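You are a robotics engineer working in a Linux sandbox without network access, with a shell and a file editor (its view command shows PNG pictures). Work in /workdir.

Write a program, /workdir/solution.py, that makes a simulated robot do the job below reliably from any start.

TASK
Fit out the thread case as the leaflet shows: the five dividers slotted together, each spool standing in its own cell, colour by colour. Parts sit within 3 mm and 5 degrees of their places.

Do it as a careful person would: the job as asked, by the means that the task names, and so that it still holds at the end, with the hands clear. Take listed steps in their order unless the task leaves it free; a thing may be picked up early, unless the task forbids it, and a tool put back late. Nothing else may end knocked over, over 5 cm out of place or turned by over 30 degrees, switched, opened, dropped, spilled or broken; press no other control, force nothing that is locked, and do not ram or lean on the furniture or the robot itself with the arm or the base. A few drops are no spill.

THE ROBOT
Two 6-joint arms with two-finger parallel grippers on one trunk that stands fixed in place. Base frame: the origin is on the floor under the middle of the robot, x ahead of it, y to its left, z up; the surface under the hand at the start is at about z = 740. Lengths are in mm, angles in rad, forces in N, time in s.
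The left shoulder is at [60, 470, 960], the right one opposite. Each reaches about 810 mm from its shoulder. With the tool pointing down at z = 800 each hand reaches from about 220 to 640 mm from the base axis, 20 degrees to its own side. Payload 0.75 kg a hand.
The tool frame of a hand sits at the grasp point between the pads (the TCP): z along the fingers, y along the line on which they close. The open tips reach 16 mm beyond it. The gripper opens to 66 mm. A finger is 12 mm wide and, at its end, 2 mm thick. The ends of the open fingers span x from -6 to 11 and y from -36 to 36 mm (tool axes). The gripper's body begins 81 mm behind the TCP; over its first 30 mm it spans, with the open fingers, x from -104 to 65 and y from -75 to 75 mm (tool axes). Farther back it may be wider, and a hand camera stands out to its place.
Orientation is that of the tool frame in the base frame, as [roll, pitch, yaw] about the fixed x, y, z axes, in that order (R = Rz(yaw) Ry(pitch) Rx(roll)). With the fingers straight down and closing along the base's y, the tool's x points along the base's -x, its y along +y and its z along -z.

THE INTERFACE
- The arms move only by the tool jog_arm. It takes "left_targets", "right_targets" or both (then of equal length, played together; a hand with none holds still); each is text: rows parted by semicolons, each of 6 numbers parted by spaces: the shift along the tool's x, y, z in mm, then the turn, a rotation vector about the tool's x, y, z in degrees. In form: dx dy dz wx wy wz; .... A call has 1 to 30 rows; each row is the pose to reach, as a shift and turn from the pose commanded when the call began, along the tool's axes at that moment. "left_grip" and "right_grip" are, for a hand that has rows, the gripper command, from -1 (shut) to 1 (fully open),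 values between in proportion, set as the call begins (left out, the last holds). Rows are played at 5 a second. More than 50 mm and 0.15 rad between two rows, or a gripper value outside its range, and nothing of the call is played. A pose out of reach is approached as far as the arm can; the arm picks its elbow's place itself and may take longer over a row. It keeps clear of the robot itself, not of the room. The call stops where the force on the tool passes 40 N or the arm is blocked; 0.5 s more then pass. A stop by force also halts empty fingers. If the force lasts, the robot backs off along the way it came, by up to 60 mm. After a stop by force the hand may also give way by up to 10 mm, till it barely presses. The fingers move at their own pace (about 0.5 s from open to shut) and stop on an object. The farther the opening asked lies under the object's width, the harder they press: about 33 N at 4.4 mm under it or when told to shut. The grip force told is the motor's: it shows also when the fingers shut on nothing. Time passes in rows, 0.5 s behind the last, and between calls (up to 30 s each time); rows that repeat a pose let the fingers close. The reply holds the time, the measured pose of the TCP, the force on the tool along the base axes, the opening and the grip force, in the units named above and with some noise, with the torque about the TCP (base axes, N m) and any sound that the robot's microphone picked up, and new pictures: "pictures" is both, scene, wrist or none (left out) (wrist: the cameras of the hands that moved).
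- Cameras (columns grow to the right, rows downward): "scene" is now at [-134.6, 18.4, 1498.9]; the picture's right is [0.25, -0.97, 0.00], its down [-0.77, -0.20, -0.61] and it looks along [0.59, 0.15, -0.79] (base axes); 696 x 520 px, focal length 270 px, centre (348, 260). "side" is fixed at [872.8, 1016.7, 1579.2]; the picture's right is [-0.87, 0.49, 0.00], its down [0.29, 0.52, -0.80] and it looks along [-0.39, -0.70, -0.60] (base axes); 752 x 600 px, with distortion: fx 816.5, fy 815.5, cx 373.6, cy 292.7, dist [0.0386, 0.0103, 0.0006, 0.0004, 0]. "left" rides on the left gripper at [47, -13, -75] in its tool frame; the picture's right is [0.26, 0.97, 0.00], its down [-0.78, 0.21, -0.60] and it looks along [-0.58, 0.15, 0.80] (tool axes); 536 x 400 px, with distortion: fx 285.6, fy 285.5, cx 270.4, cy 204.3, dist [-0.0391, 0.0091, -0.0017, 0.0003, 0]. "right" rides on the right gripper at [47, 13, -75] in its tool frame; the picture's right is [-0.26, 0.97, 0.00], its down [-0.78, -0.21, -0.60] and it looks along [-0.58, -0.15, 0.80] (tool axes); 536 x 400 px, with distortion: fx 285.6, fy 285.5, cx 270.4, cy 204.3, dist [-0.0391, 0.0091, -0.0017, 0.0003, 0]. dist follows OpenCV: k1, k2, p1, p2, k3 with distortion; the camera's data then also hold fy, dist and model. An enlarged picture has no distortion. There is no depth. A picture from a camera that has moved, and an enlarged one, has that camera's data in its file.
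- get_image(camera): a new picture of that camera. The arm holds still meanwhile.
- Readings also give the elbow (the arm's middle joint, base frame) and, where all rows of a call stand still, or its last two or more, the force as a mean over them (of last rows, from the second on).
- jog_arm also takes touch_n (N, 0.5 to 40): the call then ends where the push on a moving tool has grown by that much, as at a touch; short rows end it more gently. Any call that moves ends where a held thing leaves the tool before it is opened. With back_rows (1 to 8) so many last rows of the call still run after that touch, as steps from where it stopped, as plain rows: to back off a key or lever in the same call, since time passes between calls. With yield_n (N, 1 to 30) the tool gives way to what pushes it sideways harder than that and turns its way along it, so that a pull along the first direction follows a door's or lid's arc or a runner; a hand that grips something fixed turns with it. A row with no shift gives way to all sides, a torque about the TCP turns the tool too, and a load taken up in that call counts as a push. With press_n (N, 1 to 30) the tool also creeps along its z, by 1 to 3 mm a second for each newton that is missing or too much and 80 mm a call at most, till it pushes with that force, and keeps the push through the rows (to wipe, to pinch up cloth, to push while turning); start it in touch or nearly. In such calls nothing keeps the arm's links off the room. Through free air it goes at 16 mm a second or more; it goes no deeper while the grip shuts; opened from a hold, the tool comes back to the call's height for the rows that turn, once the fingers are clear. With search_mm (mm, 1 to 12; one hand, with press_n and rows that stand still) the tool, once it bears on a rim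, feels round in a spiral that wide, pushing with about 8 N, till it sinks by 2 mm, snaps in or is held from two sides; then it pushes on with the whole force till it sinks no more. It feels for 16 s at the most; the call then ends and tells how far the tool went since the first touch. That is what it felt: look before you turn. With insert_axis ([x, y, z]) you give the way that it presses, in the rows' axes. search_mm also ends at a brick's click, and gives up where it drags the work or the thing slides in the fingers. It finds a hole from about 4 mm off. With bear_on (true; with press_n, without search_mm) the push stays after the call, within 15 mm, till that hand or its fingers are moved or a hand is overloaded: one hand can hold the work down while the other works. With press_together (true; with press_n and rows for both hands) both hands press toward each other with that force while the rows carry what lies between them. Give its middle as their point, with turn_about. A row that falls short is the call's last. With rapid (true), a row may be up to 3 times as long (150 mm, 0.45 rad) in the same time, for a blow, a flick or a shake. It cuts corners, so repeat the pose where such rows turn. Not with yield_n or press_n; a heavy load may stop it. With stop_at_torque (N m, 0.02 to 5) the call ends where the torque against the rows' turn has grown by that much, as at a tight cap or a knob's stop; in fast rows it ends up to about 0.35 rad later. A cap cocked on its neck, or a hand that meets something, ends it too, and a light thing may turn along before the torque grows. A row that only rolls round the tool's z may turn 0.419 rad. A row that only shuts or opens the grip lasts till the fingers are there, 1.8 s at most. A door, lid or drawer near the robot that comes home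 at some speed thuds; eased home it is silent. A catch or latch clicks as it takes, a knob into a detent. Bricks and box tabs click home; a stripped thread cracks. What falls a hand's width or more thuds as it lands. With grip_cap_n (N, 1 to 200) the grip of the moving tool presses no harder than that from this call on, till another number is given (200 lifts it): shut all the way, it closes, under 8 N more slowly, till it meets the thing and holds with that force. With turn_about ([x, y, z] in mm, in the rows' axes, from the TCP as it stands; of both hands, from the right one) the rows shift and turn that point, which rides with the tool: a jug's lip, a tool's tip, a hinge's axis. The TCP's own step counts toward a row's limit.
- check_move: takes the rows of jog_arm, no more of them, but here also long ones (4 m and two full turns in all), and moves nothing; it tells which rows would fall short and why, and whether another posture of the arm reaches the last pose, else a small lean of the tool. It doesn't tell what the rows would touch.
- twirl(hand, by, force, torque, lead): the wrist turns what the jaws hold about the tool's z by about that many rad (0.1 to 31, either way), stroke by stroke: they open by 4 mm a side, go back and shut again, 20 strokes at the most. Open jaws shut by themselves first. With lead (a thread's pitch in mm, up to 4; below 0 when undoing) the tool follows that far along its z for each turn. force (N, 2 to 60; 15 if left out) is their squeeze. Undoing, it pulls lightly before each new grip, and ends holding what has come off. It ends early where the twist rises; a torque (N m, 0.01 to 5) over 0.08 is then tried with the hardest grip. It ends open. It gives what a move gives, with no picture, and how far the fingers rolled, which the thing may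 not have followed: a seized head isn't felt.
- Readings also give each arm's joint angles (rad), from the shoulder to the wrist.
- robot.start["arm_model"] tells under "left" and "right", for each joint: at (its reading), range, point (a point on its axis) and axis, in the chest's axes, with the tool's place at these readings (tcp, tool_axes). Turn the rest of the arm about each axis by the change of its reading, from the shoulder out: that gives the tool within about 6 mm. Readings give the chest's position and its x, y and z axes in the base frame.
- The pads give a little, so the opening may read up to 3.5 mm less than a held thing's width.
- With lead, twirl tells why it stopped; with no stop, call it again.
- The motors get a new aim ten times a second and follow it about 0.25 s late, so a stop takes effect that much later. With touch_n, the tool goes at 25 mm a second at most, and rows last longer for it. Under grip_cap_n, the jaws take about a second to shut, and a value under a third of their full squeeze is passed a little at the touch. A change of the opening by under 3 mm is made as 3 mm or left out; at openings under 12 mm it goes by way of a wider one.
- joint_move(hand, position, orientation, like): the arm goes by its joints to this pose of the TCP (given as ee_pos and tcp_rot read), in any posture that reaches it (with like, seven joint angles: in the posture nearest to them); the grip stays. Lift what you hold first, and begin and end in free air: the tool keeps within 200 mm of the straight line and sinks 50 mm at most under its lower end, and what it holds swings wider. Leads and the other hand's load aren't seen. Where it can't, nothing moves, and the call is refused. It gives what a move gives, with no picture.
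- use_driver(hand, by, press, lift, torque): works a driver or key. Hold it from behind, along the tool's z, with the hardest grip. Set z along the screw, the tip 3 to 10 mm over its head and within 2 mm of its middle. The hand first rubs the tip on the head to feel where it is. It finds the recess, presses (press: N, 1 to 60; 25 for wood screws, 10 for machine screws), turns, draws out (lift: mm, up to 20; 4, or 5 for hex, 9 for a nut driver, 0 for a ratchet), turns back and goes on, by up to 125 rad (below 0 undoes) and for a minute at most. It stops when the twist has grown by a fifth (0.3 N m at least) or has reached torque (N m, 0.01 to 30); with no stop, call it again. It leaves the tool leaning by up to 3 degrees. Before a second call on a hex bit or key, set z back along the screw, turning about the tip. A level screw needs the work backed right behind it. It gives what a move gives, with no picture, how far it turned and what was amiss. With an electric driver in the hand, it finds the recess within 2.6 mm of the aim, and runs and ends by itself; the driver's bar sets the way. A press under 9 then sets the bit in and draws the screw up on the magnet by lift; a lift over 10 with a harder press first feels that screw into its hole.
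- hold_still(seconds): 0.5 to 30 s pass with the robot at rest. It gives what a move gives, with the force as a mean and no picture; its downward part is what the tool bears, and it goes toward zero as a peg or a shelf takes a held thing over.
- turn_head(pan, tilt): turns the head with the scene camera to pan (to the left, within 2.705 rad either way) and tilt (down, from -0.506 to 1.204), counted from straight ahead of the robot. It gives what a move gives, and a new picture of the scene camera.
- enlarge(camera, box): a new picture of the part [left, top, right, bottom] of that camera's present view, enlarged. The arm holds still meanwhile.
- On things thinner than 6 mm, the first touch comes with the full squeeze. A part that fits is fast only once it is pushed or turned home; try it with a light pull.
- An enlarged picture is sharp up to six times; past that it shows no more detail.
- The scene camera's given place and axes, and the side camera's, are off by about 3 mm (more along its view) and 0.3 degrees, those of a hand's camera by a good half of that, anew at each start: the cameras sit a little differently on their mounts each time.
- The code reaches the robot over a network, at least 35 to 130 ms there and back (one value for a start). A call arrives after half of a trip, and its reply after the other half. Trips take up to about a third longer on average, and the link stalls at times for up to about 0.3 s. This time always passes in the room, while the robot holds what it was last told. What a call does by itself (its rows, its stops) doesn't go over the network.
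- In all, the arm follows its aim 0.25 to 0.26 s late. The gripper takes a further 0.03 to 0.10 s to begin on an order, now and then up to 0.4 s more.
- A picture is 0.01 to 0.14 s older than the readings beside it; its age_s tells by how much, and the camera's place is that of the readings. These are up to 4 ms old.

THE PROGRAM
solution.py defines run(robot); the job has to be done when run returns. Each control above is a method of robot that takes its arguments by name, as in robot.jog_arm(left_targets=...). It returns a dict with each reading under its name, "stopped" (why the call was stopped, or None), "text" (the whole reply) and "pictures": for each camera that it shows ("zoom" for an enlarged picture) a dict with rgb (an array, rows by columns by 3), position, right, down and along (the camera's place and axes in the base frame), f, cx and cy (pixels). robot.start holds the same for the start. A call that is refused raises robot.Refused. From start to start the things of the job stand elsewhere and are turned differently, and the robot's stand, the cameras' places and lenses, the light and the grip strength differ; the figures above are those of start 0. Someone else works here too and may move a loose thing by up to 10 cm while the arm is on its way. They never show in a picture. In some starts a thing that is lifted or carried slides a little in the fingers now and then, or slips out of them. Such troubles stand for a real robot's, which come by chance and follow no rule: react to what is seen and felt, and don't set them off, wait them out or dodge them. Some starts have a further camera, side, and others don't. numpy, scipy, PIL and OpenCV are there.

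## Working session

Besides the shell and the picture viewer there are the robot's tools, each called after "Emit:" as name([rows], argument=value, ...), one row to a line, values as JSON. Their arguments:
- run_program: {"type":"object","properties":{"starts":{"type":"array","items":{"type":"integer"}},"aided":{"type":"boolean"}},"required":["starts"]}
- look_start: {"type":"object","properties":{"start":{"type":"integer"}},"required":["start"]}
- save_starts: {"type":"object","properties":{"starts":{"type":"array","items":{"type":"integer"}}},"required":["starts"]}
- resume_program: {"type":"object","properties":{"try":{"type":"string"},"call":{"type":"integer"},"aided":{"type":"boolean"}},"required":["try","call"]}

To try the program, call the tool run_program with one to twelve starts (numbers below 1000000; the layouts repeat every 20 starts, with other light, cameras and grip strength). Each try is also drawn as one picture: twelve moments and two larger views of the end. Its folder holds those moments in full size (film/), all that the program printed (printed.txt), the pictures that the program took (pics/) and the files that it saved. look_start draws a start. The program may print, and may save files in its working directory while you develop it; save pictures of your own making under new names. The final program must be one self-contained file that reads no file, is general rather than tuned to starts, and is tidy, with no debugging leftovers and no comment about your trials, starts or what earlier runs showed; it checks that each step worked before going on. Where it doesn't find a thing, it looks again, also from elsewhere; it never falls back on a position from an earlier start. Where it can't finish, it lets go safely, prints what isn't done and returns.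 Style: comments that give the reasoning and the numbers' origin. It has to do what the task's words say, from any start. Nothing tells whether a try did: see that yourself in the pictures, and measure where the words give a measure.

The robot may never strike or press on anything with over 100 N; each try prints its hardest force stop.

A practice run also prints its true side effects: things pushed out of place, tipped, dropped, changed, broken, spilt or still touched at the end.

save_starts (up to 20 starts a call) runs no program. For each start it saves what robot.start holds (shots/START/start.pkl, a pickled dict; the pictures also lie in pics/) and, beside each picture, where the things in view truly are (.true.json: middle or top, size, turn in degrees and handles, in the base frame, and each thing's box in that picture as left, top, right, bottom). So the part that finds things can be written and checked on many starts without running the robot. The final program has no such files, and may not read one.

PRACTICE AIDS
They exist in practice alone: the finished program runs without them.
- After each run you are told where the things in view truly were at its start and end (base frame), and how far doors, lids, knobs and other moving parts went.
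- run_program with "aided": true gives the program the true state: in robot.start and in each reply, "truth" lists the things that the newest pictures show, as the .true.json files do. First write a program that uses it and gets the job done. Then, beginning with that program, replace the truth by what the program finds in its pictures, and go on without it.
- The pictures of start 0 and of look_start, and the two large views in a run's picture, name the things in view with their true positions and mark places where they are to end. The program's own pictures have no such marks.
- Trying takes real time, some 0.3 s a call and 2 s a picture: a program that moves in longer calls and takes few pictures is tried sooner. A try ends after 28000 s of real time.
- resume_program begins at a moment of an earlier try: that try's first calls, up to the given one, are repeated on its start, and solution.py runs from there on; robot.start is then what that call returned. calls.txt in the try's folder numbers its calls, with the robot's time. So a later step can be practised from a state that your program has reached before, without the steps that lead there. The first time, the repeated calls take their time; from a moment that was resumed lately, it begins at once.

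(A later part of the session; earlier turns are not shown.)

```bash
cd /workdir && cat src/d_arm.py
```

```text
# ---------------------------------------------------------------------------------------------
# The arms. They are soft and their readings are some degrees off, so each keeps two models: how
# its joints trail their commands, and where the hand truly is at given readings.
# ---------------------------------------------------------------------------------------------

UPPER_ARM, FOREARM, HAND = np.array([59.55, 0, 300]), 300.0, 199.75      # from arm_model
OPEN = 66.0
TOUCHING = np.zeros(6)              # a push of no force
# Well inside the joints' ranges, and away from a straight elbow or wrist, where the least shift
# of the tool would swing the joints far.
LOWEST = np.array([-2.6, -1.50, 0.42, -1.50, 0.12, -2.92])
HIGHEST = np.array([2.6, 1.19, 3.02, 1.50, 2.10, 2.92])


def spin(axis, angles):
    """Rotation matrices about the y (1) or z (2) axis."""
    a, b = (axis + 1) % 3, (axis + 2) % 3
    rot = np.zeros(np.shape(angles) + (3, 3))
    rot[..., axis, axis] = 1
    rot[..., a, a] = rot[..., b, b] = np.cos(angles)
    rot[..., b, a], rot[..., a, b] = np.sin(angles), -np.sin(angles)
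    return rot


def chain(q):
    """From the shoulder: the tool's pose, and for each joint its axis and a point on it."""
    swung = spin(2, q[0])
    bent = swung @ spin(1, q[1] + q[2])
    rolled = bent @ spin(2, q[3])
    tool = rolled @ spin(1, q[4]) @ spin(2, q[5])
    elbow = swung @ spin(1, q[1]) @ UPPER_ARM
    wrist = elbow + FOREARM * bent[:, 2]
    axes = np.array([Z, swung[:, 1], swung[:, 1], bent[:, 2], rolled[:, 1], tool[:, 2]])
    return frame(tool, wrist + HAND * tool[:, 2]), axes, np.array([0 * Z] * 2 + [elbow] + [wrist] * 3)


def unchain(poses):
    """The joint angles, elbow up, for tool poses from the shoulder."""
    wrist = poses[..., :3, 3] - HAND * poses[..., :3, 2]
    span, upper = norm(wrist, axis=-1), norm(UPPER_ARM)
    drop = np.arccos(wrist[..., 2] / span)
    above, below = (np.arccos(np.clip((span ** 2 + a ** 2 - b ** 2) / (2 * span * a), -1, 1))
                    for a, b in ((upper, FOREARM), (FOREARM, upper)))
    swing = np.arctan2(wrist[..., 1], wrist[..., 0])
    shoulder = drop - above - np.arctan2(UPPER_ARM[0], UPPER_ARM[2])
    rest = spin(1, -drop - below) @ spin(2, -swing) @ poses[..., :3, :3]
    return np.stack([swing, shoulder, drop + below - shoulder,
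                     np.arctan2(rest[..., 1, 2], rest[..., 0, 2]),
                     np.arccos(np.clip(rest[..., 2, 2], -1, 1)),
                     np.arctan2(rest[..., 2, 1], -rest[..., 2, 0])], -1)


def burden(q):
    """The torque (N m) of the arm's weight on each joint, for about a kilogram a link."""
    upper, fore = np.sin(q[..., 1] + 0.2), np.sin(q[..., 1] + q[..., 2])
    steep = np.cos(q[..., 1] + q[..., 2])
    (c3, c4), (s3, s4) = (np.moveaxis(f(q[..., 3:5]), -1, 0) for f in (np.cos, np.sin))
    elbow = 5.6 * fore + 0.8 * (fore * c4 + steep * c3 * s4)
    return np.stack([0 * fore, 9.6 * upper + elbow, elbow, -0.8 * fore * s3 * s4,
                     0.8 * (steep * s4 + fore * c3 * c4), 0 * fore], -1)


def hand_pieces(side, width):
    """The hand as blocks of 2 x 2 x 2 corners in the tool frame, from the task and pictures."""
    lens = -13 if side == "left" else 13
    rings = [[(z, -x, x, s * width / 2, s * (width / 2 + thick)) for z, x, thick in pair]
             for s in (-1, 1)
             for pair in (((16, 5, 1.5), (0, 9, 7)), ((0, 9, 7), (-45, 20, 24)),
                          ((-45, 29, 25), (-81, 27, 42)))]
    rings += [[(z, *across) for z in depth] for depth, across in (
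        ((-81, -105), (-28, 28, -75, 75)),                  # the fingers' rail
        ((-68, -95), (25, 65, lens - 15, lens + 15)),      # the camera
        ((-95, -142), (-114, -25, -25, 25)),               # the housing opposite
        ((-105, -230), (-30, 30, -35, 35)))]                # the wrist
    return np.array([[[[(x, y, ring[0]) for y in ring[3:]] for x in ring[1:3]] for ring in pair]
                     for pair in rings], float)


@functools.cache
def hand_points(side, width):
    """Points all over the hand, closer together on the fingers."""
    points = []
    for piece in hand_pieces(side, width):
        gap = 6 if piece[..., 2].max() > -1 else 17
        shares = [np.linspace(0, 1, 2 + int(norm(np.diff(piece, axis=k), axis=-1).max() / gap))
                  for k in range(3)]
        block = np.einsum("ai,bj,ck,ijkx->abcx", *(np.c_[1 - s, s] for s in shares), piece)
        skin = np.ones(block.shape[:3], bool)
        skin[1:-1, 1:-1, 1:-1] = False
        points.append(block[skin])
    return np.vstack(points)


class Trouble(Exception):
    """A step did not work out, and the table has to be looked over before going on."""


class Arm:
    # What is unknown at first, as standard deviations: the joints' zeros, their give under the
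    # burden, where the shoulder is, where the hand sits, and a rest that changes with posture.
    DOUBT = np.r_[0.02, 0.02, 0.03, 0.05, 0.05, 0.05, 0, 0.001, 0.001, 0.015, 0.015, 0,
                  [4] * 3, [0.005] * 3, [1] * 3, [0.003] * 3, [0.6] * 3, [0.003] * 3]
    # A picture is a moment older than its readings, and the joints tremble by so much (rad).
    TREMBLE = np.array([0.0005, 0.0005, 0.0005, 0.002, 0.003, 0.002])
    STIFFNESS = np.array([80, 80, 80, 10, 10, 10])      # N m per rad, from the sag and the torques

    def __init__(self, robot, side):
        self.robot, self.side, start = robot, side, robot.start
        self.shoulder = shift(*np.add(start["chest position"], start["arm_model"][side]["point"][1]))
        self.mount = inv(self.reported(start)) @ Picture(start["pictures"][side]).pose
        self.errors, self.doubt = np.zeros(len(self.DOUBT)), np.diag(self.DOUBT ** 2)
        self.sense = np.zeros(6)            # which way each joint last went, -1..1
        self.trail = np.zeros((2, 6))       # what lag() has been found to miss, going down and up
        self.aim = None                     # the pose last commanded, None where that isn't known
        self.anchored = False               # whether aim is known exactly
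        self.push = TOUCHING
        self.held = self.hold = None        # the body in the hand, and its pose in the tool frame
        self.grip = None                    # the opening that was read as it was taken
        self.q = self.goal = unchain(inv(self.shoulder) @ self.reported(start))
        self.rest = np.array([1.1 if side == "left" else -1.1, -0.2, 1.75, 0, 1.5, 0])
        self.read(start)

    def reported(self, reply):
        rot = Rotation.from_euler("xyz", reply[self.side + "_tcp_rot"]).as_matrix()
        return frame(rot, reply[self.side + "_ee_pos"])

    def read(self, reply):
        q = unchain(inv(self.shoulder) @ self.reported(reply))
        if reply[self.side + "_joint angles"][5] < 0:       # the same pose, wrist bent the other way
            q[3:] = wrapped(q[3] + np.pi), -q[4], wrapped(q[5] + np.pi)
        kept = np.r_[np.ones(24), np.full(6, np.exp(-norm(q - self.q) / 0.4))]
        self.errors *= kept
        self.doubt = self.doubt * np.outer(kept, kept) + np.diag((1 - kept ** 2) * self.DOUBT ** 2)
        self.q, self.width = q, reply[self.side + "_width"]
        self.update()

    def update(self):
        self.zero, self.give, root, tip, rest = self.errors.reshape(5, 6)
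        self.root, self.tip = twisted(self.shoulder, root), twisted(np.eye(4), tip + rest)
        self.pose = self.pose_at(self.q)
        if self.held:
            self.held.pose = self.pose @ self.hold

    def bend(self, q):
        return self.zero + self.give * burden(q)

    def pose_at(self, q):
        """Where the tool truly is when the joints read q."""
        return self.root @ chain(q + self.bend(q))[0] @ self.tip

    def angles_for(self, poses):
        true = unchain(inv(self.root) @ poses @ inv(self.tip))
        return true - self.bend(true)

    def strain(self, poses):
        """How awkward poses are: 0 at ease, 1 for each joint that is half way from there to its
        limit, and inf where too little is left for the corrections that follow from looking."""
        q = self.angles_for(poses)
        room = np.minimum((q - LOWEST) / (0.4, 0.2, 0.55, 1.0, 0.5, 0.6),
                          (HIGHEST - q) / (0.4, 0.12, 0.3, 1.0, 0.3, 0.6))
        return np.where(room.min(-1) > 0.12, (1 / np.clip(room, 0.12, 1) - 1).sum(-1), np.inf)

    def freedom(self, things):
        """The freedom of things that ride on the hand, and how the errors move the hand."""
        _, axes, points = chain(self.q + self.bend(self.q))
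        reach = self.pose[:3, 3] - self.root[:3, 3]
        joints = np.vstack([np.cross(axes, reach - points).T, axes.T])
        root = np.block([[np.eye(3), np.cross(np.eye(3), reach).T], [np.zeros((3, 3)), np.eye(3)]])
        tip = np.kron(np.eye(2), self.pose[:3, :3])
        slopes = np.hstack([joints, joints * burden(self.q), root, tip, tip])
        spread = slopes @ self.doubt @ slopes.T + joints * self.TREMBLE ** 2 @ joints.T
        return Freedom(things, self.pose[:3, 3], np.linalg.cholesky(spread)), slopes

    def learn(self, freedom, slopes):
        """A Kalman step from where a fit has found the hand."""
        before = freedom.basis @ freedom.basis.T
        gain = self.doubt @ slopes.T @ inv(before)
        self.errors += gain @ freedom.moved
        self.doubt -= gain @ (before - freedom.spread) @ gain.T
        self.update()

    def forget(self):
        """Allow for what has been learnt being partly wrong."""
        self.doubt = 0.95 * self.doubt + 0.05 * np.diag(self.DOUBT ** 2)

    def lag(self, q):
        """Reading less command (rad): sag, and friction against the way that each joint goes.
        The figures were measured by moving the joints to and fro."""
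        weight = burden(q)
        sag = np.array([0, 4.6, 2, 0, 0, 0]) + weight * (0, 1.4, 1.4, 11, 11, 0)
        friction = np.array([3.5, 2, 3.5, 2.5, 2.5, 5]) + abs(weight) * (0, 0.9, 0.9, 0, 0, 0)
        return ((sag - self.sense * friction) / 1000
                + self.trail.mean(0) + self.sense * (self.trail[1] - self.trail[0]) / 2)

    def follow(self, path, width=None, push=None, **options):
        """Lead the joints through these readings, five a second. push is the force and torque
        (N, N m) that the tool is to build up on what it touches, or None in free air; there, what
        the joints fall short by at the end is remembered and allowed for from then on."""
        if self.aim is None:
            self.aim, self.goal = self.shoulder @ chain(self.q - self.lag(self.q))[0], self.q
        if width is not None:
            options[self.side + "_grip"] = float(np.clip(width / (OPEN / 2) - 1, -1, 1))
        pushes = np.linspace(self.push, TOUCHING if push is None else push, len(path) + 1)[1:]
        for first in range(0, len(path), 30):
            rows = []
            for q, self.push in zip(path[first:first + 30], pushes[first:]):
                self.sense, self.goal = np.clip(self.sense + (q - self.goal) / 0.001, -1, 1), q
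                tool, axes, points = chain(q)
                torque = np.cross(axes, tool[:3, 3] - points) @ self.push[:3] / 1000 + axes @ self.push[3:]
                aim = self.shoulder @ chain(q - self.lag(q) + torque / self.STIFFNESS)[0]
                row = twist_to(inv(self.aim) @ aim, np.eye(4)) / (1, 1, 1, DEG, DEG, DEG)
                rows.append(" ".join(f"{number:.3f}" for number in row))
            reply = self.robot.jog_arm(**{self.side + "_targets": "; ".join(rows)}, **options)
            self.aim = aim
            self.read(reply)
            if reply["stopped"]:
                self.aim, self.goal, self.push, self.anchored = None, self.q, TOUCHING, False
                raise Trouble(f"the {self.side} arm was stopped ({reply['stopped']})")
        if push is None:
            share = 0.55 + 0.3 * np.outer((-1, 1), self.sense)
            self.trail = np.clip(self.trail + share * (self.q - self.goal), -0.03, 0.03)
        return reply

    def anchor(self):
        """Rows count from the pose last commanded, which no reading tells: command one outright."""
        self.sense[:], self.trail[:] = 0, 0
        aim = self.shoulder @ chain(self.q - self.lag(self.q))[0]
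        angles = Rotation.from_matrix(aim[:3, :3]).as_euler("xyz")
        with contextlib.suppress(self.robot.Refused):
            self.read(self.robot.joint_move(hand=self.side, position=aim[:3, 3].tolist(),
                                            orientation=angles.tolist()))
            self.aim, self.goal, self.anchored = aim, self.q, True

    def trace(self, poses, strict=True, **options):
        path = self.angles_for(np.array(poses))
        if strict and ((path < LOWEST) | (path > HIGHEST)).any():
            raise Trouble(f"the {self.side} arm cannot reach that far")
        return self.follow(np.clip(path, LOWEST, HIGHEST), **options)

    def line(self, pose, step=15.0, **options):
        """Go straight to a pose in steps of at most so many mm, slowing down towards it."""
        start = self.pose_at(self.goal)
        twist = twist_to(pose, start)
        count = 1 + int(1.6 * max(norm(twist[:3]) / step, norm(twist[3:]) / 0.09))
        shares = np.sin(np.linspace(0, np.pi / 2, count + 1)[1:])
        return self.trace([twisted(start, share * twist) for share in shares], **options)

    def settle(self, pose, within=1.0, tries=4, step=15.0):
        """Go to a pose, and go on correcting until the readings put the tool that near to it."""
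        self.line(pose, step)
        for _ in range(tries):
            if norm(twist_to(pose, self.pose) * (1, 1, 0.6, 60, 60, 60)) < within:
                break
            self.goal = self.q
            self.trace([pose])
```

```bash
cd /workdir && cat src/e_room.py
```

```text
# ---------------------------------------------------------------------------------------------
# The room: where everything is believed to be, and the looks that keep that true.
# ---------------------------------------------------------------------------------------------

# The leaflet's steps 4 to 6: the rows from the back to the knob, each from left to right.
COLOURS = ("red", "orange", "yellow", "green", "teal", "blue", "purple", "pink",
           "brown", "white", "grey", "black")
SURE, DOUBTFUL = 0.62, 0.4          # shares of an outline: right fits reach 0.7, wrong ones 0.3


def turns(step, start=0, stop=180):
    return [turn(Z * angle * DEG) for angle in np.arange(start, stop, step)]


FALLEN = 0.2                        # a part that leans by more (rad) does not stand
SPOOL_RESTS = ([np.eye(4)], turns(22.5) @ LYING)
DIVIDER_RESTS = ([], turns(6) @ shift(z=15),
                 [yaw @ shift(z=height) @ turn(X * roll * DEG)
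                  for yaw in turns(6) for roll, height in ((90, 2), (45, 12), (-45, 12))])


class Room:
    def __init__(self, robot):
        self.robot = robot
        self.arms = self.left, self.right = Arm(robot, "left"), Arm(robot, "right")
        self.case, self.rack = Body("case", case_shape()), Body("rack", rack_shape())
        self.board, self.leaflet = Body("board", board_shape()), Body("leaflet", leaflet_shape())
        self.dividers = [Body(kind + " divider", divider_shape(kind == "long"))
                         for kind in ("long", "long", "short", "short", "short")]
        self.spools = [Body(colour + " spool", spool_shape(colour)) for colour in COLOURS]
        self.balance = {name: Picture(data).balance() for name, data in robot.start["pictures"].items()}
        self.table = self.scene = None      # scene: the head camera's whole view

    @property
    def bodies(self):
        return [body for body in (self.case, self.rack, self.board, self.leaflet, DECK,
                                  *self.dividers, *self.spools) if body.pose is not None]

    def nearest(self, point):
        return min(self.arms, key=lambda arm: norm(arm.root[:3, 3] - point))

    def with_load(self, body):
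        return [body] + [other for other in self.bodies if other.on is body]

    def put(self, body, pose):
        for other in self.with_load(body)[1:]:
            other.pose = pose @ inv(body.pose) @ other.pose
        body.pose = pose

    def ground(self, point):
        """What lies under a point; None for the bare table."""
        return next((body for body in (self.case, self.rack, self.board)
                     if body.distance([*point[:2], TABLE + 6])[0] < 0), None)

    # ----- Pictures

    def hide_arms(self, picture, own=None):
        cube = np.array(list(itertools.product((-1, 1), repeat=3)))
        for arm in self.arms:
            pieces = hand_pieces(arm.side, arm.width).reshape(-1, 8, 1, 3)
            for piece in pieces[:6] + 1.5 * cube if arm is own else pieces + 3 * cube:
                picture.hide(carry(arm.pose, piece.reshape(-1, 3)))
            joints = carry(arm.root, chain(arm.q + arm.bend(arm.q))[2])
            for link in () if arm is own else (joints[1:3], joints[2:4]):
                picture.hide((link[:, None] + 42 * cube).reshape(-1, 3))
        return picture

    def zoom(self, point, radius):
        """An enlarged picture of the head camera round a point."""
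        (pixel,), (depth,) = self.scene.project(point)
        half = np.maximum(radius * self.scene.focal[0] / depth, 58) * np.array([1, 0.75])
        pixel = np.clip(pixel, half + 1, self.scene.size - half - 1)
        box = [int(number) for number in (*(pixel - half), *(pixel + half))]
        data = self.robot.enlarge(camera="scene", box=box)["pictures"]["zoom"]
        picture = Picture(data, self.balance["scene"])
        picture.pose = self.scene.pose
        return self.hide_arms(picture)

    def snap(self, arm):
        """A picture of the hand's camera; the row that stands still lets the arm come to rest."""
        data = arm.follow([arm.goal], push=arm.push, pictures="wrist")["pictures"][arm.side]
        picture = Picture(data, self.balance[arm.side])
        picture.pose = arm.pose @ arm.mount
        return self.hide_arms(picture, arm)

    def tone_of(self, body, stuff, pictures):
        """The tones that the pictures show where that stuff of a body should be in view."""
        found, points = [np.zeros((0, 3))], carry(body.pose, body.shape.inside(stuff))
        bodies = [body] + [other for other in self.bodies if other is not body]
        for picture in pictures:
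            eye, pixels = picture.pose[:3, 3], picture.project(points)[0]
            _, met, face = cast(bodies, eye, unit(points - eye))
            own = (met == stuff) & (face < 100) & picture.shows(pixels)
            found.append(tones(picture.colours(pixels[None])[0, own]))
        return np.vstack(found)

    # ----- Finding things

    def test(self, body, pictures, reach):
        """Fit a body, with its load, near where it is put, and tell how well that fits."""
        looks = [(picture, self.with_load(body)) for picture in pictures]
        share, count = Fit(looks, self.bodies, [self.play(body, reach / 2.4)], reach, 6).support()
        return share * min(1, count / 12)

    def plausible(self, body, pictures):
        """Whether a part, as it is put, is not just something else that has much the same outline."""
        others, eye = [other for other in self.bodies if other is not body], pictures[0].pose[:3, 3]
        if body in self.dividers:
            rays = unit(carry(body.pose, body.shape.inside(STUFF["birch"])) - eye)
            return (cast(others, eye, rays)[1] == STUFF["birch"]).mean() < 0.6
        if body not in self.spools:
            return True
        axis = carry(body.pose, np.outer((17, 30, 43), Z))
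        tone = self.tone_of(body, body.shape.stuff[1], pictures)
        if not len(tone) or any(other.distance(axis).min() < 11 for other in others):
            return False
        seen = min((*COLOURS, "oak", "birch"),
                   key=lambda name: norm((np.median(tone, 0) - TONES[name]) / (0.3, 0.07, 0.1)))
        names = {seen, COLOURS[self.spools.index(body)]}
        return len(names) == 1 or names == {"white", "grey"}

    def choose(self, body, poses, pictures, reach, enough=SURE):
        """Put the body at the pose that fits best, if any does, and tell how well."""
        before, best = body.pose, (0, body.pose)
        for pose in poses:
            self.put(body, pose)
            share = self.test(body, pictures, reach)
            if share > max(best[0], DOUBTFUL * enough / SURE) and self.plausible(body, pictures):
                best = (share, body.pose)
            if best[0] > enough + 0.2:
                break
        if best[1] is None:
            body.pose = None
        else:
            self.put(body, best[1])
        return best[0]

    def find_furniture(self, pictures):
        """The case, the rack, the leaflet and the board: where they were, or else anywhere."""
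        view = TopView(pictures, 8)
        for body, rests, enough in ((self.case, turns(10), SURE), (self.rack, turns(10), 0.5),
                                    (self.leaflet, turns(4, -40, 41) @ LEANING, 0.35),
                                    (self.board, turns(10), 0.5)):
            before = body.pose
            if before is not None and self.choose(body, [before], pictures, 6, enough * 1.2):
                continue
            others = [other for other in self.bodies if other not in self.with_load(body)]
            guesses = view.guesses(body.shape, rests, others, self.table, 9)
            if not self.choose(body, guesses, pictures, 20, enough):
                raise Trouble(f"the {body.name} is not to be seen")
            if before is not None and before[:3, 0] @ body.pose[:3, 0] < 0:
                self.put(body, body.pose @ HALF_TURN)

    def resting(self, part, guesses, eye):
        """Set each guess down, along the line of sight, on whatever it could rest on there."""
        for guess in guesses:
            middle, margin = carry(guess, part.shape.middle), part.shape.radius / 6
            for base, height in ((self.board, PLANK), (None, 0), (self.rack, PLANK), (self.rack, COMB),
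                                 (self.case, FLOOR), (self.case, RIM)):
                way = (eye - middle) * height / (eye - middle)[2]
                if any(self.ground(middle + way + margin * aside) is base for aside in (X, -X, Y, -Y)):
                    yield shift(*way) @ guess
                    if lean(guess) > FALLEN:
                        yield shift(*way) @ part.upended(guess)

    def stayed(self, body, pictures):
        """Whether a body is where it was, for all that the pictures can tell."""
        if body.pose is None or body.slot is not None or body.on in self.arms:
            return body.pose is not None
        if sum(Edges(picture, body, self.bodies, 3, 5).count for picture in pictures) < 12:
            return True
        pose, middle = body.pose, body.middle
        same = self.test(body, pictures, 3) > 0.5 and norm(body.middle - middle) < 3
        body.pose = pose
        return same

    def find_part(self, part, pictures, view, likely=()):
        """Seek a part where it was, then standing, then lying; tells whether it is surely found."""
        others = [body for body in self.bodies if body is not part]
        part.on = None
        for rests in SPOOL_RESTS if part in self.spools else DIVIDER_RESTS:
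            poses = [] if part.pose is None else [part.pose]
            poses += [*likely, *self.resting(part, view.guesses(part.shape, rests, others, self.table, 12), view.eye)]
            part.pose = None
            share = self.choose(part, poses, pictures, 8)
            if share and lean(part.pose) > FALLEN:          # upended, it fits nearly as well
                fits = [(self.choose(part, [pose], pictures, 8), part.pose)
                        for pose in (part.pose, part.upended(part.pose))]
                share, part.pose = max(fits, key=lambda fit: fit[0])
            if share > SURE:
                break
        if share and part in self.spools:
            part.on = self.ground(part.middle)
        elif share:
            x, y, z = carry(inv(self.rack.pose), part.middle)
            if lean(part.pose) < FALLEN and abs(x) < 25 and abs(y) < 75 and abs(z - PLANK - 15) < 4:
                part.pose, part.on = self.rack.pose @ shift(x, y, PLANK + 15), self.rack
        return share > SURE

    def find_spools(self, pictures):
        view = TopView(pictures, 4)
        # The strong colours come first, so that they are out of the way for the others.
        white, grey = (self.spools[COLOURS.index(colour)] for colour in ("white", "grey"))
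        lost = [spool for spool in self.spools if not self.stayed(spool, pictures)]
        for spool in sorted(lost, key=lambda spool: spool in (white, grey)):
            self.find_part(spool, pictures, view)
        # White and grey differ in brightness alone; the brightest parts read 5.0 and 4.55.
        light = [self.tone_of(spool, spool.shape.stuff[1], pictures)[:, 0]
                 if spool.pose is not None else () for spool in (white, grey)]
        light = [np.percentile(part, 85) if len(part) > 50 else 4.8 for part in light]
        if light[1] > light[0] + 0.05 and white in lost and grey in lost:
            white.pose, white.on, grey.pose, grey.on = grey.pose, grey.on, white.pose, white.on

    def level_camera(self, pictures):
        """The parts' known sizes tell the head camera's true height and tilt."""
        parts = [body for body in self.bodies if body not in (DECK, self.leaflet)]
        freedoms = [leeway([self.scene, *pictures], (0, 0, 6), (0.7, 0.7, 0))]
        freedoms += [sliding([body], 15, 1) for body in parts]
        for _ in range(2):
            Fit([(picture, parts) for picture in pictures], self.bodies, freedoms, 3)

    def find_knob(self, pictures):
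        """The case looks the same both ways round but for its knob, which is far yellower than
        anything it may be seen against."""
        yellow = []
        for _ in range(2):
            tone = self.tone_of(self.case, STUFF["brass"], pictures)
            yellow.append((tone[:, 2] > 0.75).sum() / (len(tone) + 10))
            self.case.pose = self.case.pose @ HALF_TURN
        if yellow[1] > yellow[0]:
            self.case.pose = self.case.pose @ HALF_TURN

    def find_dividers(self, pictures):
        slots = [self.rack.pose @ shift(0, y, PLANK + 15) for y in RACK_AT]
        for divider, slot in zip(self.dividers, slots):
            if divider.pose is None:
                divider.pose, divider.on = slot, self.rack
        for divider in self.dividers:
            if not self.stayed(divider, pictures):
                self.find_part(divider, pictures, TopView(pictures, 6), slots)

    def survey(self):
        """Find everything with the head camera; the arms have to be out of the way."""
        first = self.table is None
        if first:
            data = self.robot.turn_head(pan=0.0, tilt=0.9)["pictures"]["scene"]
            self.scene = self.hide_arms(Picture(data, self.balance["scene"]))
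            self.table = TopView([self.scene], 8).table()
        pictures = [self.zoom((430, y, TABLE), 340) for y in (380, -380, 0)]
        self.find_furniture(pictures)
        self.find_dividers(pictures)
        self.find_spools(pictures)
        if first:
            self.level_camera(pictures)
            self.find_knob([self.zoom(self.case.middle, 190)])

    def play(self, body, scale):
        """How a body may have shifted since it was last measured."""
        axes = body.pose[:3, :3]
        if body.on in self.arms:        # the pads fix it crosswise, but it can slide between them
            return leeway([body], (1.2 * scale, 0.1, 1.2 * scale), (0.3, 2 * scale, 0.2),
                          body.on.pose[:3, :3])
        if body.slot is not None:
            return leeway([body], (0.3, 0.3, 0), (0.7, 0, 0.1), axes)
        if body in self.dividers and body.on is self.rack:
            return leeway([body], (scale, 0.4, 0), (1, 0, 0.2), axes)
        if body in self.dividers:
            return leeway([body], scale, np.multiply(scale, (3, 1, 1)), axes)
        if body in self.spools and lean(body.pose) > FALLEN:
            return leeway([body], np.multiply(scale, (1.5, 1.5, 0.6)), np.multiply(scale, (1.5, 1.5, 4)))
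        return sliding(self.with_load(body), 1.2 * scale, 130 * scale / body.shape.radius)

    def look(self, arm, *wanted, wide=False, at=None):
        """Measure the hand, its load and the things round it, by its camera and the head's. The
        wanted bodies have to be found; in doubt, or if wide, they are sought farther afield too."""
        wrist = self.snap(arm)
        head = self.zoom(wanted[0].middle if wanted else at, 180)
        parts = [body for body in self.bodies if body not in (DECK, self.leaflet)]
        for body in parts:
            body.pose = body.pose if body.slot is None else self.case.pose @ body.slot
        things, fits = [wrist, *parts], []
        before = [thing.pose for thing in things]
        for scale in (1, 5):
            hand, slopes = arm.freedom([wrist, arm.held] if arm.held else [wrist])
            freedoms = [hand] + [self.play(body, scale if body in wanted else 0.4) for body in parts]
            reach = 4 * scale + 1.5 * norm(hand.basis * np.c_[[1, 1, 1, 100, 100, 100]])
            fit = Fit([(wrist, parts), (head, parts)], self.bodies, freedoms, reach, int(reach / 3))
            shares = [(fit.support(body, credit=10)[0], body.name) for body in wanted]
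            share, name = min(shares + [(fit.support(picture=wrist, credit=10)[0], arm.side + " hand")])
            fits.append((fit.support()[1] - 2 * scale, share, name, hand, arm.doubt,
                         [thing.pose for thing in things]))
            for thing, pose in zip(things, before):
                thing.pose = pose
            if share > SURE and not wide:
                break
            if fit.support(picture=wrist)[0] < SURE and scale == 1:
                arm.forget()
        _, share, name, hand, arm.doubt, poses = max(fits, key=lambda fit: fit[0])
        if share > DOUBTFUL:
            for thing, pose in zip(things, poses):
                thing.pose = pose
            if arm.held:
                arm.hold = arm.mount @ inv(wrist.pose) @ arm.held.pose
            arm.learn(hand, slopes)
        elif wanted:
            raise Trouble(f"the {name} is not where it was expected")
        return [wrist, head]
```

```bash
cd /workdir && cat src/f_moves.py
```

```text
# ---------------------------------------------------------------------------------------------
# Moving about: choosing among poses of the hand, and getting there without touching anything.
# ---------------------------------------------------------------------------------------------

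DOWN = turn(X * np.pi)              # fingers down, camera towards +x
GAPE = 18.0                         # how much wider than a part the fingers open to take it


def tilted(degrees):
    """A hand that points down and leans over to its camera's side."""
    return turn(Y * degrees * DEG) @ DOWN


def raised(tools, height):
    """Tool poses drawn up. The way stays in the plane between the fingers, and from low down
    beside the deck it slants out from under that."""
    tools = np.array(tools)
    place, across = tools[..., :3, 3], tools[..., :3, 1]
    way = Z + 0.4 * X * ((place[..., :1] < 245) & (place[..., 2:] < TABLE + 33))
    place += height * unit(way - across * (way * across).sum(-1, keepdims=True))
    return tools


class Mover(Room):
    def clearance(self, arm, pose, width, ignore=(), load=None, limit=25.0):
        """The least distance, up to a limit, from the hand at a pose to anything else. load gives
        points in the tool frame that count as part of the hand."""
        points = hand_points(arm.side, round(width))
        points = carry(pose, points if load is None else np.vstack([points, load]))
        gap = min(limit, 2 * (points[:, 2].min() - TABLE) + 6)      # the table is known best
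        for body in self.bodies:
            if body not in ignore and body is not arm.held:
                # The deck goes with the shoulder, wherever the cameras have found that to be.
                place = shift(*(arm.root - arm.shoulder)[:3, 3]) if body is DECK else body.pose
                local = (points - place[:3, 3]) @ place[:3, :3]
                local = local[(abs(local - body.shape.middle) < body.shape.half + gap).all(1)]
                if len(local):
                    gap = min(gap, body.shape.distance(local).min() - 6 * (body is self.leaflet))
        return gap

    @staticmethod
    def effort(arm, poses, lift):
        """The strain of poses that are come at from lift mm above. A leaning hand counts as some
        strain too, since it sees less and gives way sideways as it bears down."""
        tilt = np.arccos(np.clip(-poses[..., 2, 2], -1, 1)) / DEG
        strain = np.maximum(arm.strain(poses), arm.strain(raised(poses, lift)))
        return np.where(tilt < 58, strain + (tilt / 30) ** 2, np.inf)

    def best(self, arm, poses, width, lift, ignore=(), extra=0.0):
        """The cost and number of the best of some poses, by effort and by room for the hand."""
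        costs = self.effort(arm, poses, lift) + extra
        best = (np.inf, None)
        for number in np.argsort(costs):
            if costs[number] >= best[0]:
                break
            gap = min(self.clearance(arm, raised(poses[number], height), width, ignore, limit=12)
                      for height in (0, lift / 2, lift))
            if gap > 1 and costs[number] + 12 / gap - 1 < best[0]:
                best = (costs[number] + 12 / gap - 1, number)
        return best

    def route(self, arm, goal, width):
        """Joint angles that lead to goal: straight, or else with the hand drawn up and back."""
        def aside(q, up, back):
            return arm.angles_for(shift(-back * np.cos(q[0]), -back * np.sin(q[0]), up) @ arm.pose_at(q))

        def spare(pose):
            """The room beyond what is wanted: 22 mm, or less near an end that has less."""
            wanted = min(22, *(room - 2 + norm((pose - end)[:3, 3]) / 4 for end, room in ends))
            return self.clearance(arm, pose, width, load=load) - wanted

        load = carry(arm.hold, arm.held.shape.outline(Z, 9)[0]) if arm.held else None
        ends = [(end, self.clearance(arm, end, width, load=load)) for end in map(arm.pose_at, (arm.goal, goal))]
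        best = (-np.inf, None)
        for up, back in ((0, 0), (25, 10), (60, 30), (60, -40), (100, 90), (150, 60), (150, -60)):
            stops = np.array([arm.goal, aside(arm.goal, up, back), aside(goal, up, back), goal])
            stops[1:3] = np.clip(stops[1:3], LOWEST, HIGHEST)
            fine = np.vstack([np.linspace(a, b, 20) for a, b in zip(stops, stops[1:])])
            poses = [arm.pose_at(q) for q in fine]
            # A row may be 50 mm and 0.15 rad; the allowance for friction needs some of that.
            steps = [twist_to(b, a) for a, b in zip(poses, poses[1:])]
            way = np.cumsum([0] + [max(norm(s[:3]) / 30, norm(s[3:]) / 0.1) + 1e-6 for s in steps])
            count = int(way[-1]) + 4
            pace = np.minimum(np.minimum(np.arange(count) + 1, count - np.arange(count)), 4)
            path = np.stack([np.interp(np.cumsum(pace) / pace.sum() * way[-1], way, joint)
                             for joint in fine.T], 1)
            best = max(best, (min(spare(arm.pose_at(q)) for q in path), path), key=lambda way: way[0])
            if best[0] >= 0:
                break
        if best[0] < -12:
            raise Trouble(f"the {arm.side} arm has no clear way")
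        return best[1]

    def travel(self, arm, goal, width=None):
        if not arm.anchored:
            arm.anchor()
        if norm(goal - arm.goal) > 0.01:
            arm.follow(self.route(arm, goal, max(arm.width, width or 0)), width)

    def park(self, arm):
        self.travel(arm, arm.rest, None if arm.held else OPEN)

    def other(self, arm):
        return self.right if arm is self.left else self.left

    def go(self, arm, pose, width=None, alone=True):
        if alone:
            self.park(self.other(arm))
        self.travel(arm, arm.angles_for(pose), width)

    def view(self, arm, point, distance, aside=0.0):
        """Bring the open hand's camera to bear on a point, rolled about so far from straight."""
        sight = shift(*-carry(arm.mount, unit(np.array([0, -0.3, 1])) * distance))
        leans = (-30, -15, 0, 15, 30)
        poses = np.array([shift(*point) @ yaw @ tilted(t) @ sight
                          for t in leans for yaw in turns(15, stop=360)])
        extra = abs(arm.angles_for(poses)[:, 5] - aside) + np.repeat(leans, 24) / 30
        extra[(poses @ arm.mount)[:, 0, 3] < 230] = np.inf          # the deck would be in the way
        _, number = self.best(arm, poses, OPEN, -25, extra=extra)
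        if number is not None:
            self.go(arm, poses[number], OPEN)
        return number is not None

    def acquaint(self, arm):
        """Before an arm first comes near anything, two looks from high up show its errors."""
        store = min(self.rack, self.board, key=lambda body: norm(body.middle - arm.root[:3, 3]))
        for body, aside in ((self.case, 0.6), (store, -0.6)) if not arm.errors.any() else ():
            if self.view(arm, body.middle, 270, aside):
                self.look(arm, body)

    def search(self, part):
        """Find a part with a hand's camera: where it seemed to be, then along the deck, which
        hides a strip of the table from the head, and then all over the table."""
        known, store = part.pose, self.board if part in self.spools else self.rack
        places = [] if known is None else [part.middle]
        places += [np.array([x, np.sign(store.middle[1]) * y, TABLE])
                   for x in (215, 400, 600) for y in (440, 200, -40, -280)]
        for place in places:
            arm = self.nearest(place)
            self.acquaint(arm)
            if self.view(arm, place, 250):
                part.pose = None
                pictures = self.look(arm, at=place)
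                part.pose = known
                if self.find_part(part, pictures, TopView(pictures[:1], 3 if part in self.spools else 6)):
                    return
        raise Trouble(f"the {part.name} is not to be found")

    def take(self, arm, body, pose, thickness, lift, gape=GAPE):
        """Close the fingers, coming from above, on a body that is so thick between them."""
        grasp = inv(body.pose) @ pose
        self.go(arm, raised(pose, lift), thickness + gape, body.on not in self.arms)
        self.look(arm, body, wide=True)
        arm.settle(raised(body.pose @ grasp, 36), 2.5)
        self.look(arm, body)
        arm.settle(body.pose @ grasp, 1.6)
        arm.follow([arm.goal] * 3, width=0, push=TOUCHING)
        if abs(arm.width + 1.5 - thickness) > 2.4:          # the pads give by up to 3.5 mm
            raise Trouble(f"the fingers closed to {arm.width:.1f} mm on the {body.name}")

    def pick(self, arm, body, pose, thickness, lift, gape=GAPE):
        self.take(arm, body, pose, thickness, lift, gape)
        self.look(arm, body)            # while it still stands, its height is known exactly
        if body.on in self.arms:
            self.let_go(body.on, GAPE, 60)
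            self.park(self.other(arm))
        else:
            body.source = body.pose
        if body in self.dividers and arm.pose[:3, 0] @ body.pose[:3, 0] < 0:
            body.pose = body.pose @ HALF_TURN       # alike both ways: let +x be the camera's side
        arm.held, arm.hold, body.on = body, inv(arm.pose) @ body.pose, arm
        arm.grip = arm.width
        arm.line(raised(arm.pose_at(arm.goal), lift), strict=False)

    def let_go(self, arm, gape, lift):
        """Open the fingers by so much and draw them straight up."""
        if arm.held:
            arm.held.on, arm.held = self.ground(arm.held.middle), None
        arm.follow([arm.goal] * 2, width=arm.width + gape, push=TOUCHING)
        arm.line(raised(arm.pose_at(arm.goal), lift), strict=False)
```

```bash
cd /workdir && cat src/g_job.py
```

```text
# ---------------------------------------------------------------------------------------------
# The dividers.
# ---------------------------------------------------------------------------------------------

# Where the parts belong, in the case's frame and in the leaflet's order.
SLOTS = ([shift(0, y, RIM - 15) for y in LONG_AT]
         + [shift(x, 0, RIM - 15) @ turn(Z * np.pi / 2) for x in SHORT_AT])
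CELLS = [shift(PITCH * (k % 4 - 1.5), PITCH * (1 - k // 4), FLOOR) for k in range(12)]
THREAD = 33.6                       # a spool's diameter
LEANS = (0, 12, 22, 30, 36)         # leaning towards its shoulder, a hand reaches farther
BOTH_WAYS = np.array([np.eye(4), HALF_TURN])
DRAG = np.array([9, 9, 3, 0, 0, 0.25])      # the most to pull with: twice what the case needs


def slanted(half, forward, height, slant, aside=(0, 0)):
    """A divider in its slot's frame, placed by the lower corner of its leading (+x) end: that is
    moved forward, and up to a height over the rim; slant is how much higher the other corner is,
    and aside moves each of the two sideways."""
    return (shift(half + forward, aside[0], 15 + height)
            @ turn(np.array([0, slant, aside[0] - aside[1]]) / (2 * half)) @ shift(-half, 0, 15))


def divider_grasps(divider):
    """Tool poses between a divider's notches, tips 20 mm under its upper edge, and their costs:
    near an end, or leaning, the hand's camera sees little of it."""
    if isinstance(divider.on, Arm):
        return inv(divider.on.hold)[None], np.zeros(1)
    places = (-26, 26, 70) if divider.shape.half[0] > 100 else (0, 52)
    return (np.array([shift(along, 0, 11) @ tilted(tilt) for along in places for tilt in LEANS]),
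            np.add.outer((3.5 * np.array(places) / divider.shape.half[0]) ** 2,
                         (np.array(LEANS) / 30) ** 2).ravel())


class Fitter(Mover):
    home = None                     # where the case stood before it was drawn nearer

    def plan_slot(self, arm, divider, slot, grasp):
        """The cost of putting a divider into a slot with a grasp, and which way round."""
        slots = self.case.pose @ slot @ BOTH_WAYS
        start = arm.strain(slots @ slanted(divider.shape.half[0], -10, 22, 26) @ grasp)
        cost, way = self.best(arm, slots @ grasp, 12, 35, [divider], start / 2)
        return cost, slot @ BOTH_WAYS[way or 0]

    def plan_divider(self, arm, divider, slot):
        """The cost of the best way to bring a divider to a slot, and the pose that takes it."""
        plans = []
        for grasp, extra in zip(*divider_grasps(divider)):
            picks = divider.pose @ BOTH_WAYS @ grasp
            cost, way = (0, 0) if divider is arm.held else self.best(arm, picks, 4 + GAPE, 50, [divider])
            plans.append((extra + cost + self.plan_slot(arm, divider, slot, grasp)[0], picks[way or 0]))
        return min(plans, key=lambda plan: plan[0])

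    def slot_in(self, arm, slot):
        """A groove leaves half a millimetre of play, less than the arm can hold. So the ends go
        in one by one, each swaying a little under a light push until it finds its groove."""
        divider = arm.held
        half = divider.shape.half[0]

        def tool(*place):
            return self.case.pose @ slot @ slanted(half, *place) @ inv(arm.hold)

        def corners(wide=False):
            """The two lower corners: how far forward of and beside their places, and above the rim."""
            self.look(arm, self.case, divider, wide=wide)
            ends = np.array([(half, 0, -15), (-half, 0, -15)])
            return (carry(inv(self.case.pose @ slot) @ divider.pose, ends) - ends - 30 * Z).T

        def push(forward, down=0):
            return np.r_[forward * (self.case.pose @ slot)[:3, 0] - down * Z, 0, 0, 0]

        def circling(stage, rounds):
            """The share of the way, and two offsets that go round, wider with each try."""
            tries[stage] += 1
            angles = np.arange(1, 6 * rounds + 1) * np.pi / 3
            return zip(angles / angles[-1], *(1 + tries[stage]) * np.array([np.sin(angles), np.cos(angles)]))

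        tries = collections.Counter()
        self.go(arm, tool(-10, 22, 26))
        forward, aside, height = corners(wide=True)
        while height.max() > -27.5 and tries["down"] < 5:
            if max(tries.values(), default=0) > 5:
                raise Trouble(f"the {divider.name} does not go into its grooves")
            if height[0] > -3 or abs(aside).max() > 6:
                # Dip the leading corner into the case, short of the wall.
                tries["dip"] += 1
                if height.min() < 0:
                    arm.line(raised(arm.pose, 4 - height.min()), 6)
                arm.settle(tool(-10, 5, 26), 2)
                corners()
                arm.settle(tool(-9, -8, 26), 1.2)
            elif height[1] < -4.5 and abs(aside[1]) < 2.5:
                # Both ends are in. At a slant of 8 mm it would wedge, so level it and go by steps.
                top = height.max()
                arm.trace([tool(along * (share < 1) / 2, max(top - 13 * share, -30), 0, (across / 2,) * 2)
                           for share, across, along in circling("down", 3)], push=push(0, tries["down"] / 2))
            elif forward[0] > -2.5:
                # The leading end is in. Bring the other close over its groove, then feel for that.
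                arm.line(tool(0, -8, 12), 6, push=push(1))
                off = corners()[1, 1]
                arm.trace([tool(0, -8, 11 - 11 * share, (0, (1 - share / 2) * 1.4 * across - off))
                           for share, across, _ in circling("rear", 4)], push=push(1))
            else:
                if tries["front"]:
                    arm.settle(tool(-9, -8, 26), 1.2)
                arm.trace([tool(-8 + 6.5 * share, -8, 26, (across, across))
                           for share, across, _ in circling("front", 3)], push=push(0.6))
            forward, aside, height = corners()
        self.let_go(arm, 9, 45)
        if corners()[2].max() > -28:
            raise Trouble(f"the {divider.name} is not right down")

    def case_places(self, distances, angles):
        """Poses of the case at these distances from its home, turned by these angles."""
        return np.array([twisted(self.home, np.r_[way[:3, 0] * distance, Z * angle * DEG])
                         for distance in distances for way in turns(15, stop=360) for angle in angles])

    def case_room(self, goal):
        """The least room that the case has on its straight way to a pose."""
        twist, outline = twist_to(goal, self.case.pose), self.case.shape.outline(Z, 14)[0]
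        outline = outline[(abs(outline[:, :2]) >= OUTER).any(1)]
        points = np.vstack([carry(twisted(self.case.pose, share * twist), outline) for share in (0.4, 0.7, 1)])
        return min(-self.table.distance(points).max() + 15, points[:, 0].min() - 200,
                   *(body.distance(points).min() for body in self.bodies
                     if body not in self.with_load(self.case)))

    def drag(self, goal):
        """Slide the case to a pose by a grip on its wall."""
        start, twist = self.case.pose, twist_to(goal, self.case.pose)
        if norm(twist * (1, 1, 1, 100, 100, 100)) < 10:
            return
        walls = [shift(x, 82) for x in (-78, -26, 26, 78)]
        walls += [shift(108, y) @ turn(Z * np.pi / 2) for y in SHORT_AT]
        grips = np.array([side @ wall @ way @ shift(z=RIM - 4) @ tilted(tilt)
                          for side in BOTH_WAYS for wall in walls for way in BOTH_WAYS for tilt in LEANS])
        # A pull that misses the middle by d turns the case by d / (80 mm)^2 for each mm it goes.
        miss = (np.cross(grips[:, :3, 3] @ start[:3, :3].T, twist[:3])[:, 2] - 80 ** 2 * twist[5]) / (norm(twist[:3]) + 10)
        plans = [(*self.best(arm, start @ grips, 12 + GAPE, 50, (), (miss / 25) ** 2 + self.effort(arm, goal @ grips, 50)), arm)
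                 for arm in self.arms if not arm.held]
        _, number, arm = min(plans, key=lambda plan: plan[0])
        if number is None:
            raise Trouble("the case's wall is out of reach")
        self.acquaint(arm)
        self.take(arm, self.case, self.case.pose @ grips[number], 12, 50)
        start, twist = self.case.pose, twist_to(goal, self.case.pose)
        grip, push = inv(start) @ arm.pose, TOUCHING
        for share in (*np.linspace(0, 1, 3 + int(norm(twist[:3]) / 10))[1:], 1, 1):
            aim = twisted(start, share * twist) @ grip
            arm.line(aim, push=push)
            # The hand gives about 6 mm to a newton, so this finds the friction in a few steps.
            push = np.clip(push + twist_to(aim, arm.pose) * (0.13, 0.13, 0.06, 0, 0, 4), -DRAG, DRAG)
            self.put(self.case, twisted(start, twist_to(arm.pose @ inv(grip), start) * (1, 1, 0, 0, 0, 1)))
        arm.follow([arm.q] * 3, push=TOUCHING)
        self.let_go(arm, GAPE, 50)
        self.look(arm, self.case, wide=True)

    def free_places(self, places, costs):
        """The numbers of the places that the case can be slid to, the cheapest first."""
        return (k for k in np.argsort(costs) if np.isfinite(costs[k]) and self.case_room(places[k]) > 15)

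    def fetch_case(self, arm, pairs):
        """Draw the case to where the arm can bring each of these dividers to its slot with ease."""
        start = self.case.pose
        self.home = start if self.home is None else self.home
        places = self.case_places((18, 32, 60, 85, 110, 140, 170, 200), (0, -12, 12))
        twists = np.array([twist_to(place, self.home) for place in places])
        away = norm(twists[:, :3], axis=1)
        costs = away / 70 + abs(twists[:, 5]) * 8 + 2 * (away > 40)
        rough = costs.copy()
        for divider, slot in pairs:
            grasps, extra = divider_grasps(divider)
            tools = (places[:, None] @ slot @ BOTH_WAYS)[:, :, None] @ grasps
            rough += (self.effort(arm, tools, 50) + extra).min((1, 2))
        best = (np.inf, None)
        for k in itertools.islice(self.free_places(places, rough), 20):
            if rough[k] < best[0]:
                self.put(self.case, places[k])
                best = min(best, (costs[k] + sum(self.plan_divider(arm, *pair)[0] for pair in pairs), k),
                           key=lambda option: option[0])
                self.put(self.case, start)
        if best[1] is None:
            raise Trouble("the case cannot be brought within reach")
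        self.drag(places[best[1]])

    def return_case(self):
        places = self.case_places((0, 15, 28), (0, -10, 10))
        ways = [norm(twist_to(place, self.case.pose) * (1, 1, 1, 0, 0, 150)) for place in places]
        self.drag(next((places[k] for k in self.free_places(places, ways)), self.home))

    def pick_flat(self, divider):
        """Take a fallen divider by its two long edges, the fingertips down on what it lies on."""
        places = np.array([-26, 26, -78, 78] if divider.shape.half[0] > 100 else [-58, 58])
        tools = divider.pose @ [side @ shift(x) @ turn(X * np.pi / 2) @ shift(z=16) @ way @ DOWN
                                for x in places for side in BOTH_WAYS for way in BOTH_WAYS]
        _, number, arm = min(((*self.best(arm, tools, 40, 60, [divider], np.repeat(places / 60, 4) ** 2), arm)
                              for arm in self.arms), key=lambda plan: plan[0])
        if number is None:
            raise Trouble(f"the {divider.name} cannot be taken as it lies")
        self.acquaint(self.other(arm))
        self.acquaint(arm)
        self.pick(arm, divider, tools[number] @ shift(z=3), 30, 60, 10)

    def hand_over(self, divider):
        """The other hand takes a divider that is held by its edges by the faces. The two meet at
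        right angles, each leaning by 45 degrees."""
        giver, taker = divider.on, self.other(divider.on)
        along = -np.sign(inv(giver.hold)[0, 3]) * 26 * (divider.shape.half[0] > 100)
        grasps = shift(along, 0, 11) @ BOTH_WAYS @ DOWN
        meetings = np.array([shift(x, y, TABLE + 160) @ yaw @ turn(X * roll * DEG) for x in (340, 410, 480)
                             for y in (-60, 0, 60) for yaw in turns(15, stop=360) for roll in (45, -45)])
        extra = np.repeat(self.effort(giver, meetings @ inv(giver.hold), 60), 2)
        _, number = self.best(taker, np.concatenate(meetings[:, None] @ grasps), 30, 60, [divider], extra)
        if number is None:
            raise Trouble(f"the hands cannot meet to pass the {divider.name}")
        self.go(giver, meetings[number // 2] @ inv(giver.hold))
        self.look(giver, divider, wide=True)
        self.pick(taker, divider, divider.pose @ grasps[number % 2], 4, 60, 26)

    def arm_for(self, divider):
        return divider.on if divider.on in self.arms else self.nearest(divider.middle)

    def fit_divider(self, number):
        # Dividers of a kind are alike, so each open slot gets the next one that is at hand.
        left = sorted((divider for divider in self.dividers if divider.slot is None),
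                      key=lambda divider: (divider.name, divider.on not in self.arms, divider.on is self.rack))
        divider, slot = left[0], SLOTS[number]
        if divider.on not in (self.rack, *self.arms):
            self.search(divider)
            if lean(divider.pose) > 50 * DEG:
                self.pick_flat(divider)
        if divider.on in self.arms and divider.on.grip > 15:
            self.hand_over(divider)
        arm = self.arm_for(divider)
        self.acquaint(arm)
        pairs = [pair for pair in zip(left, SLOTS[number:]) if pair[0].pose is not None and self.arm_for(pair[0]) is arm]
        cost, tool = self.plan_divider(arm, divider, slot)
        if cost > 12 or number == 0 and self.home is None and any(
                self.plan_divider(arm, *pair)[0] > 3.5 for pair in pairs):
            self.fetch_case(arm, pairs)
            cost, tool = self.plan_divider(arm, divider, slot)
        if np.isinf(cost):
            raise Trouble(f"the {divider.name} or its slot is out of reach")
        if not arm.held:
            self.pick(arm, divider, tool, 4, 50)
        self.slot_in(arm, self.plan_slot(arm, divider, slot, inv(arm.hold))[1])
        divider.slot = slot

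    def filled(self, slot):
        return any(divider.slot is slot for divider in self.dividers)
```

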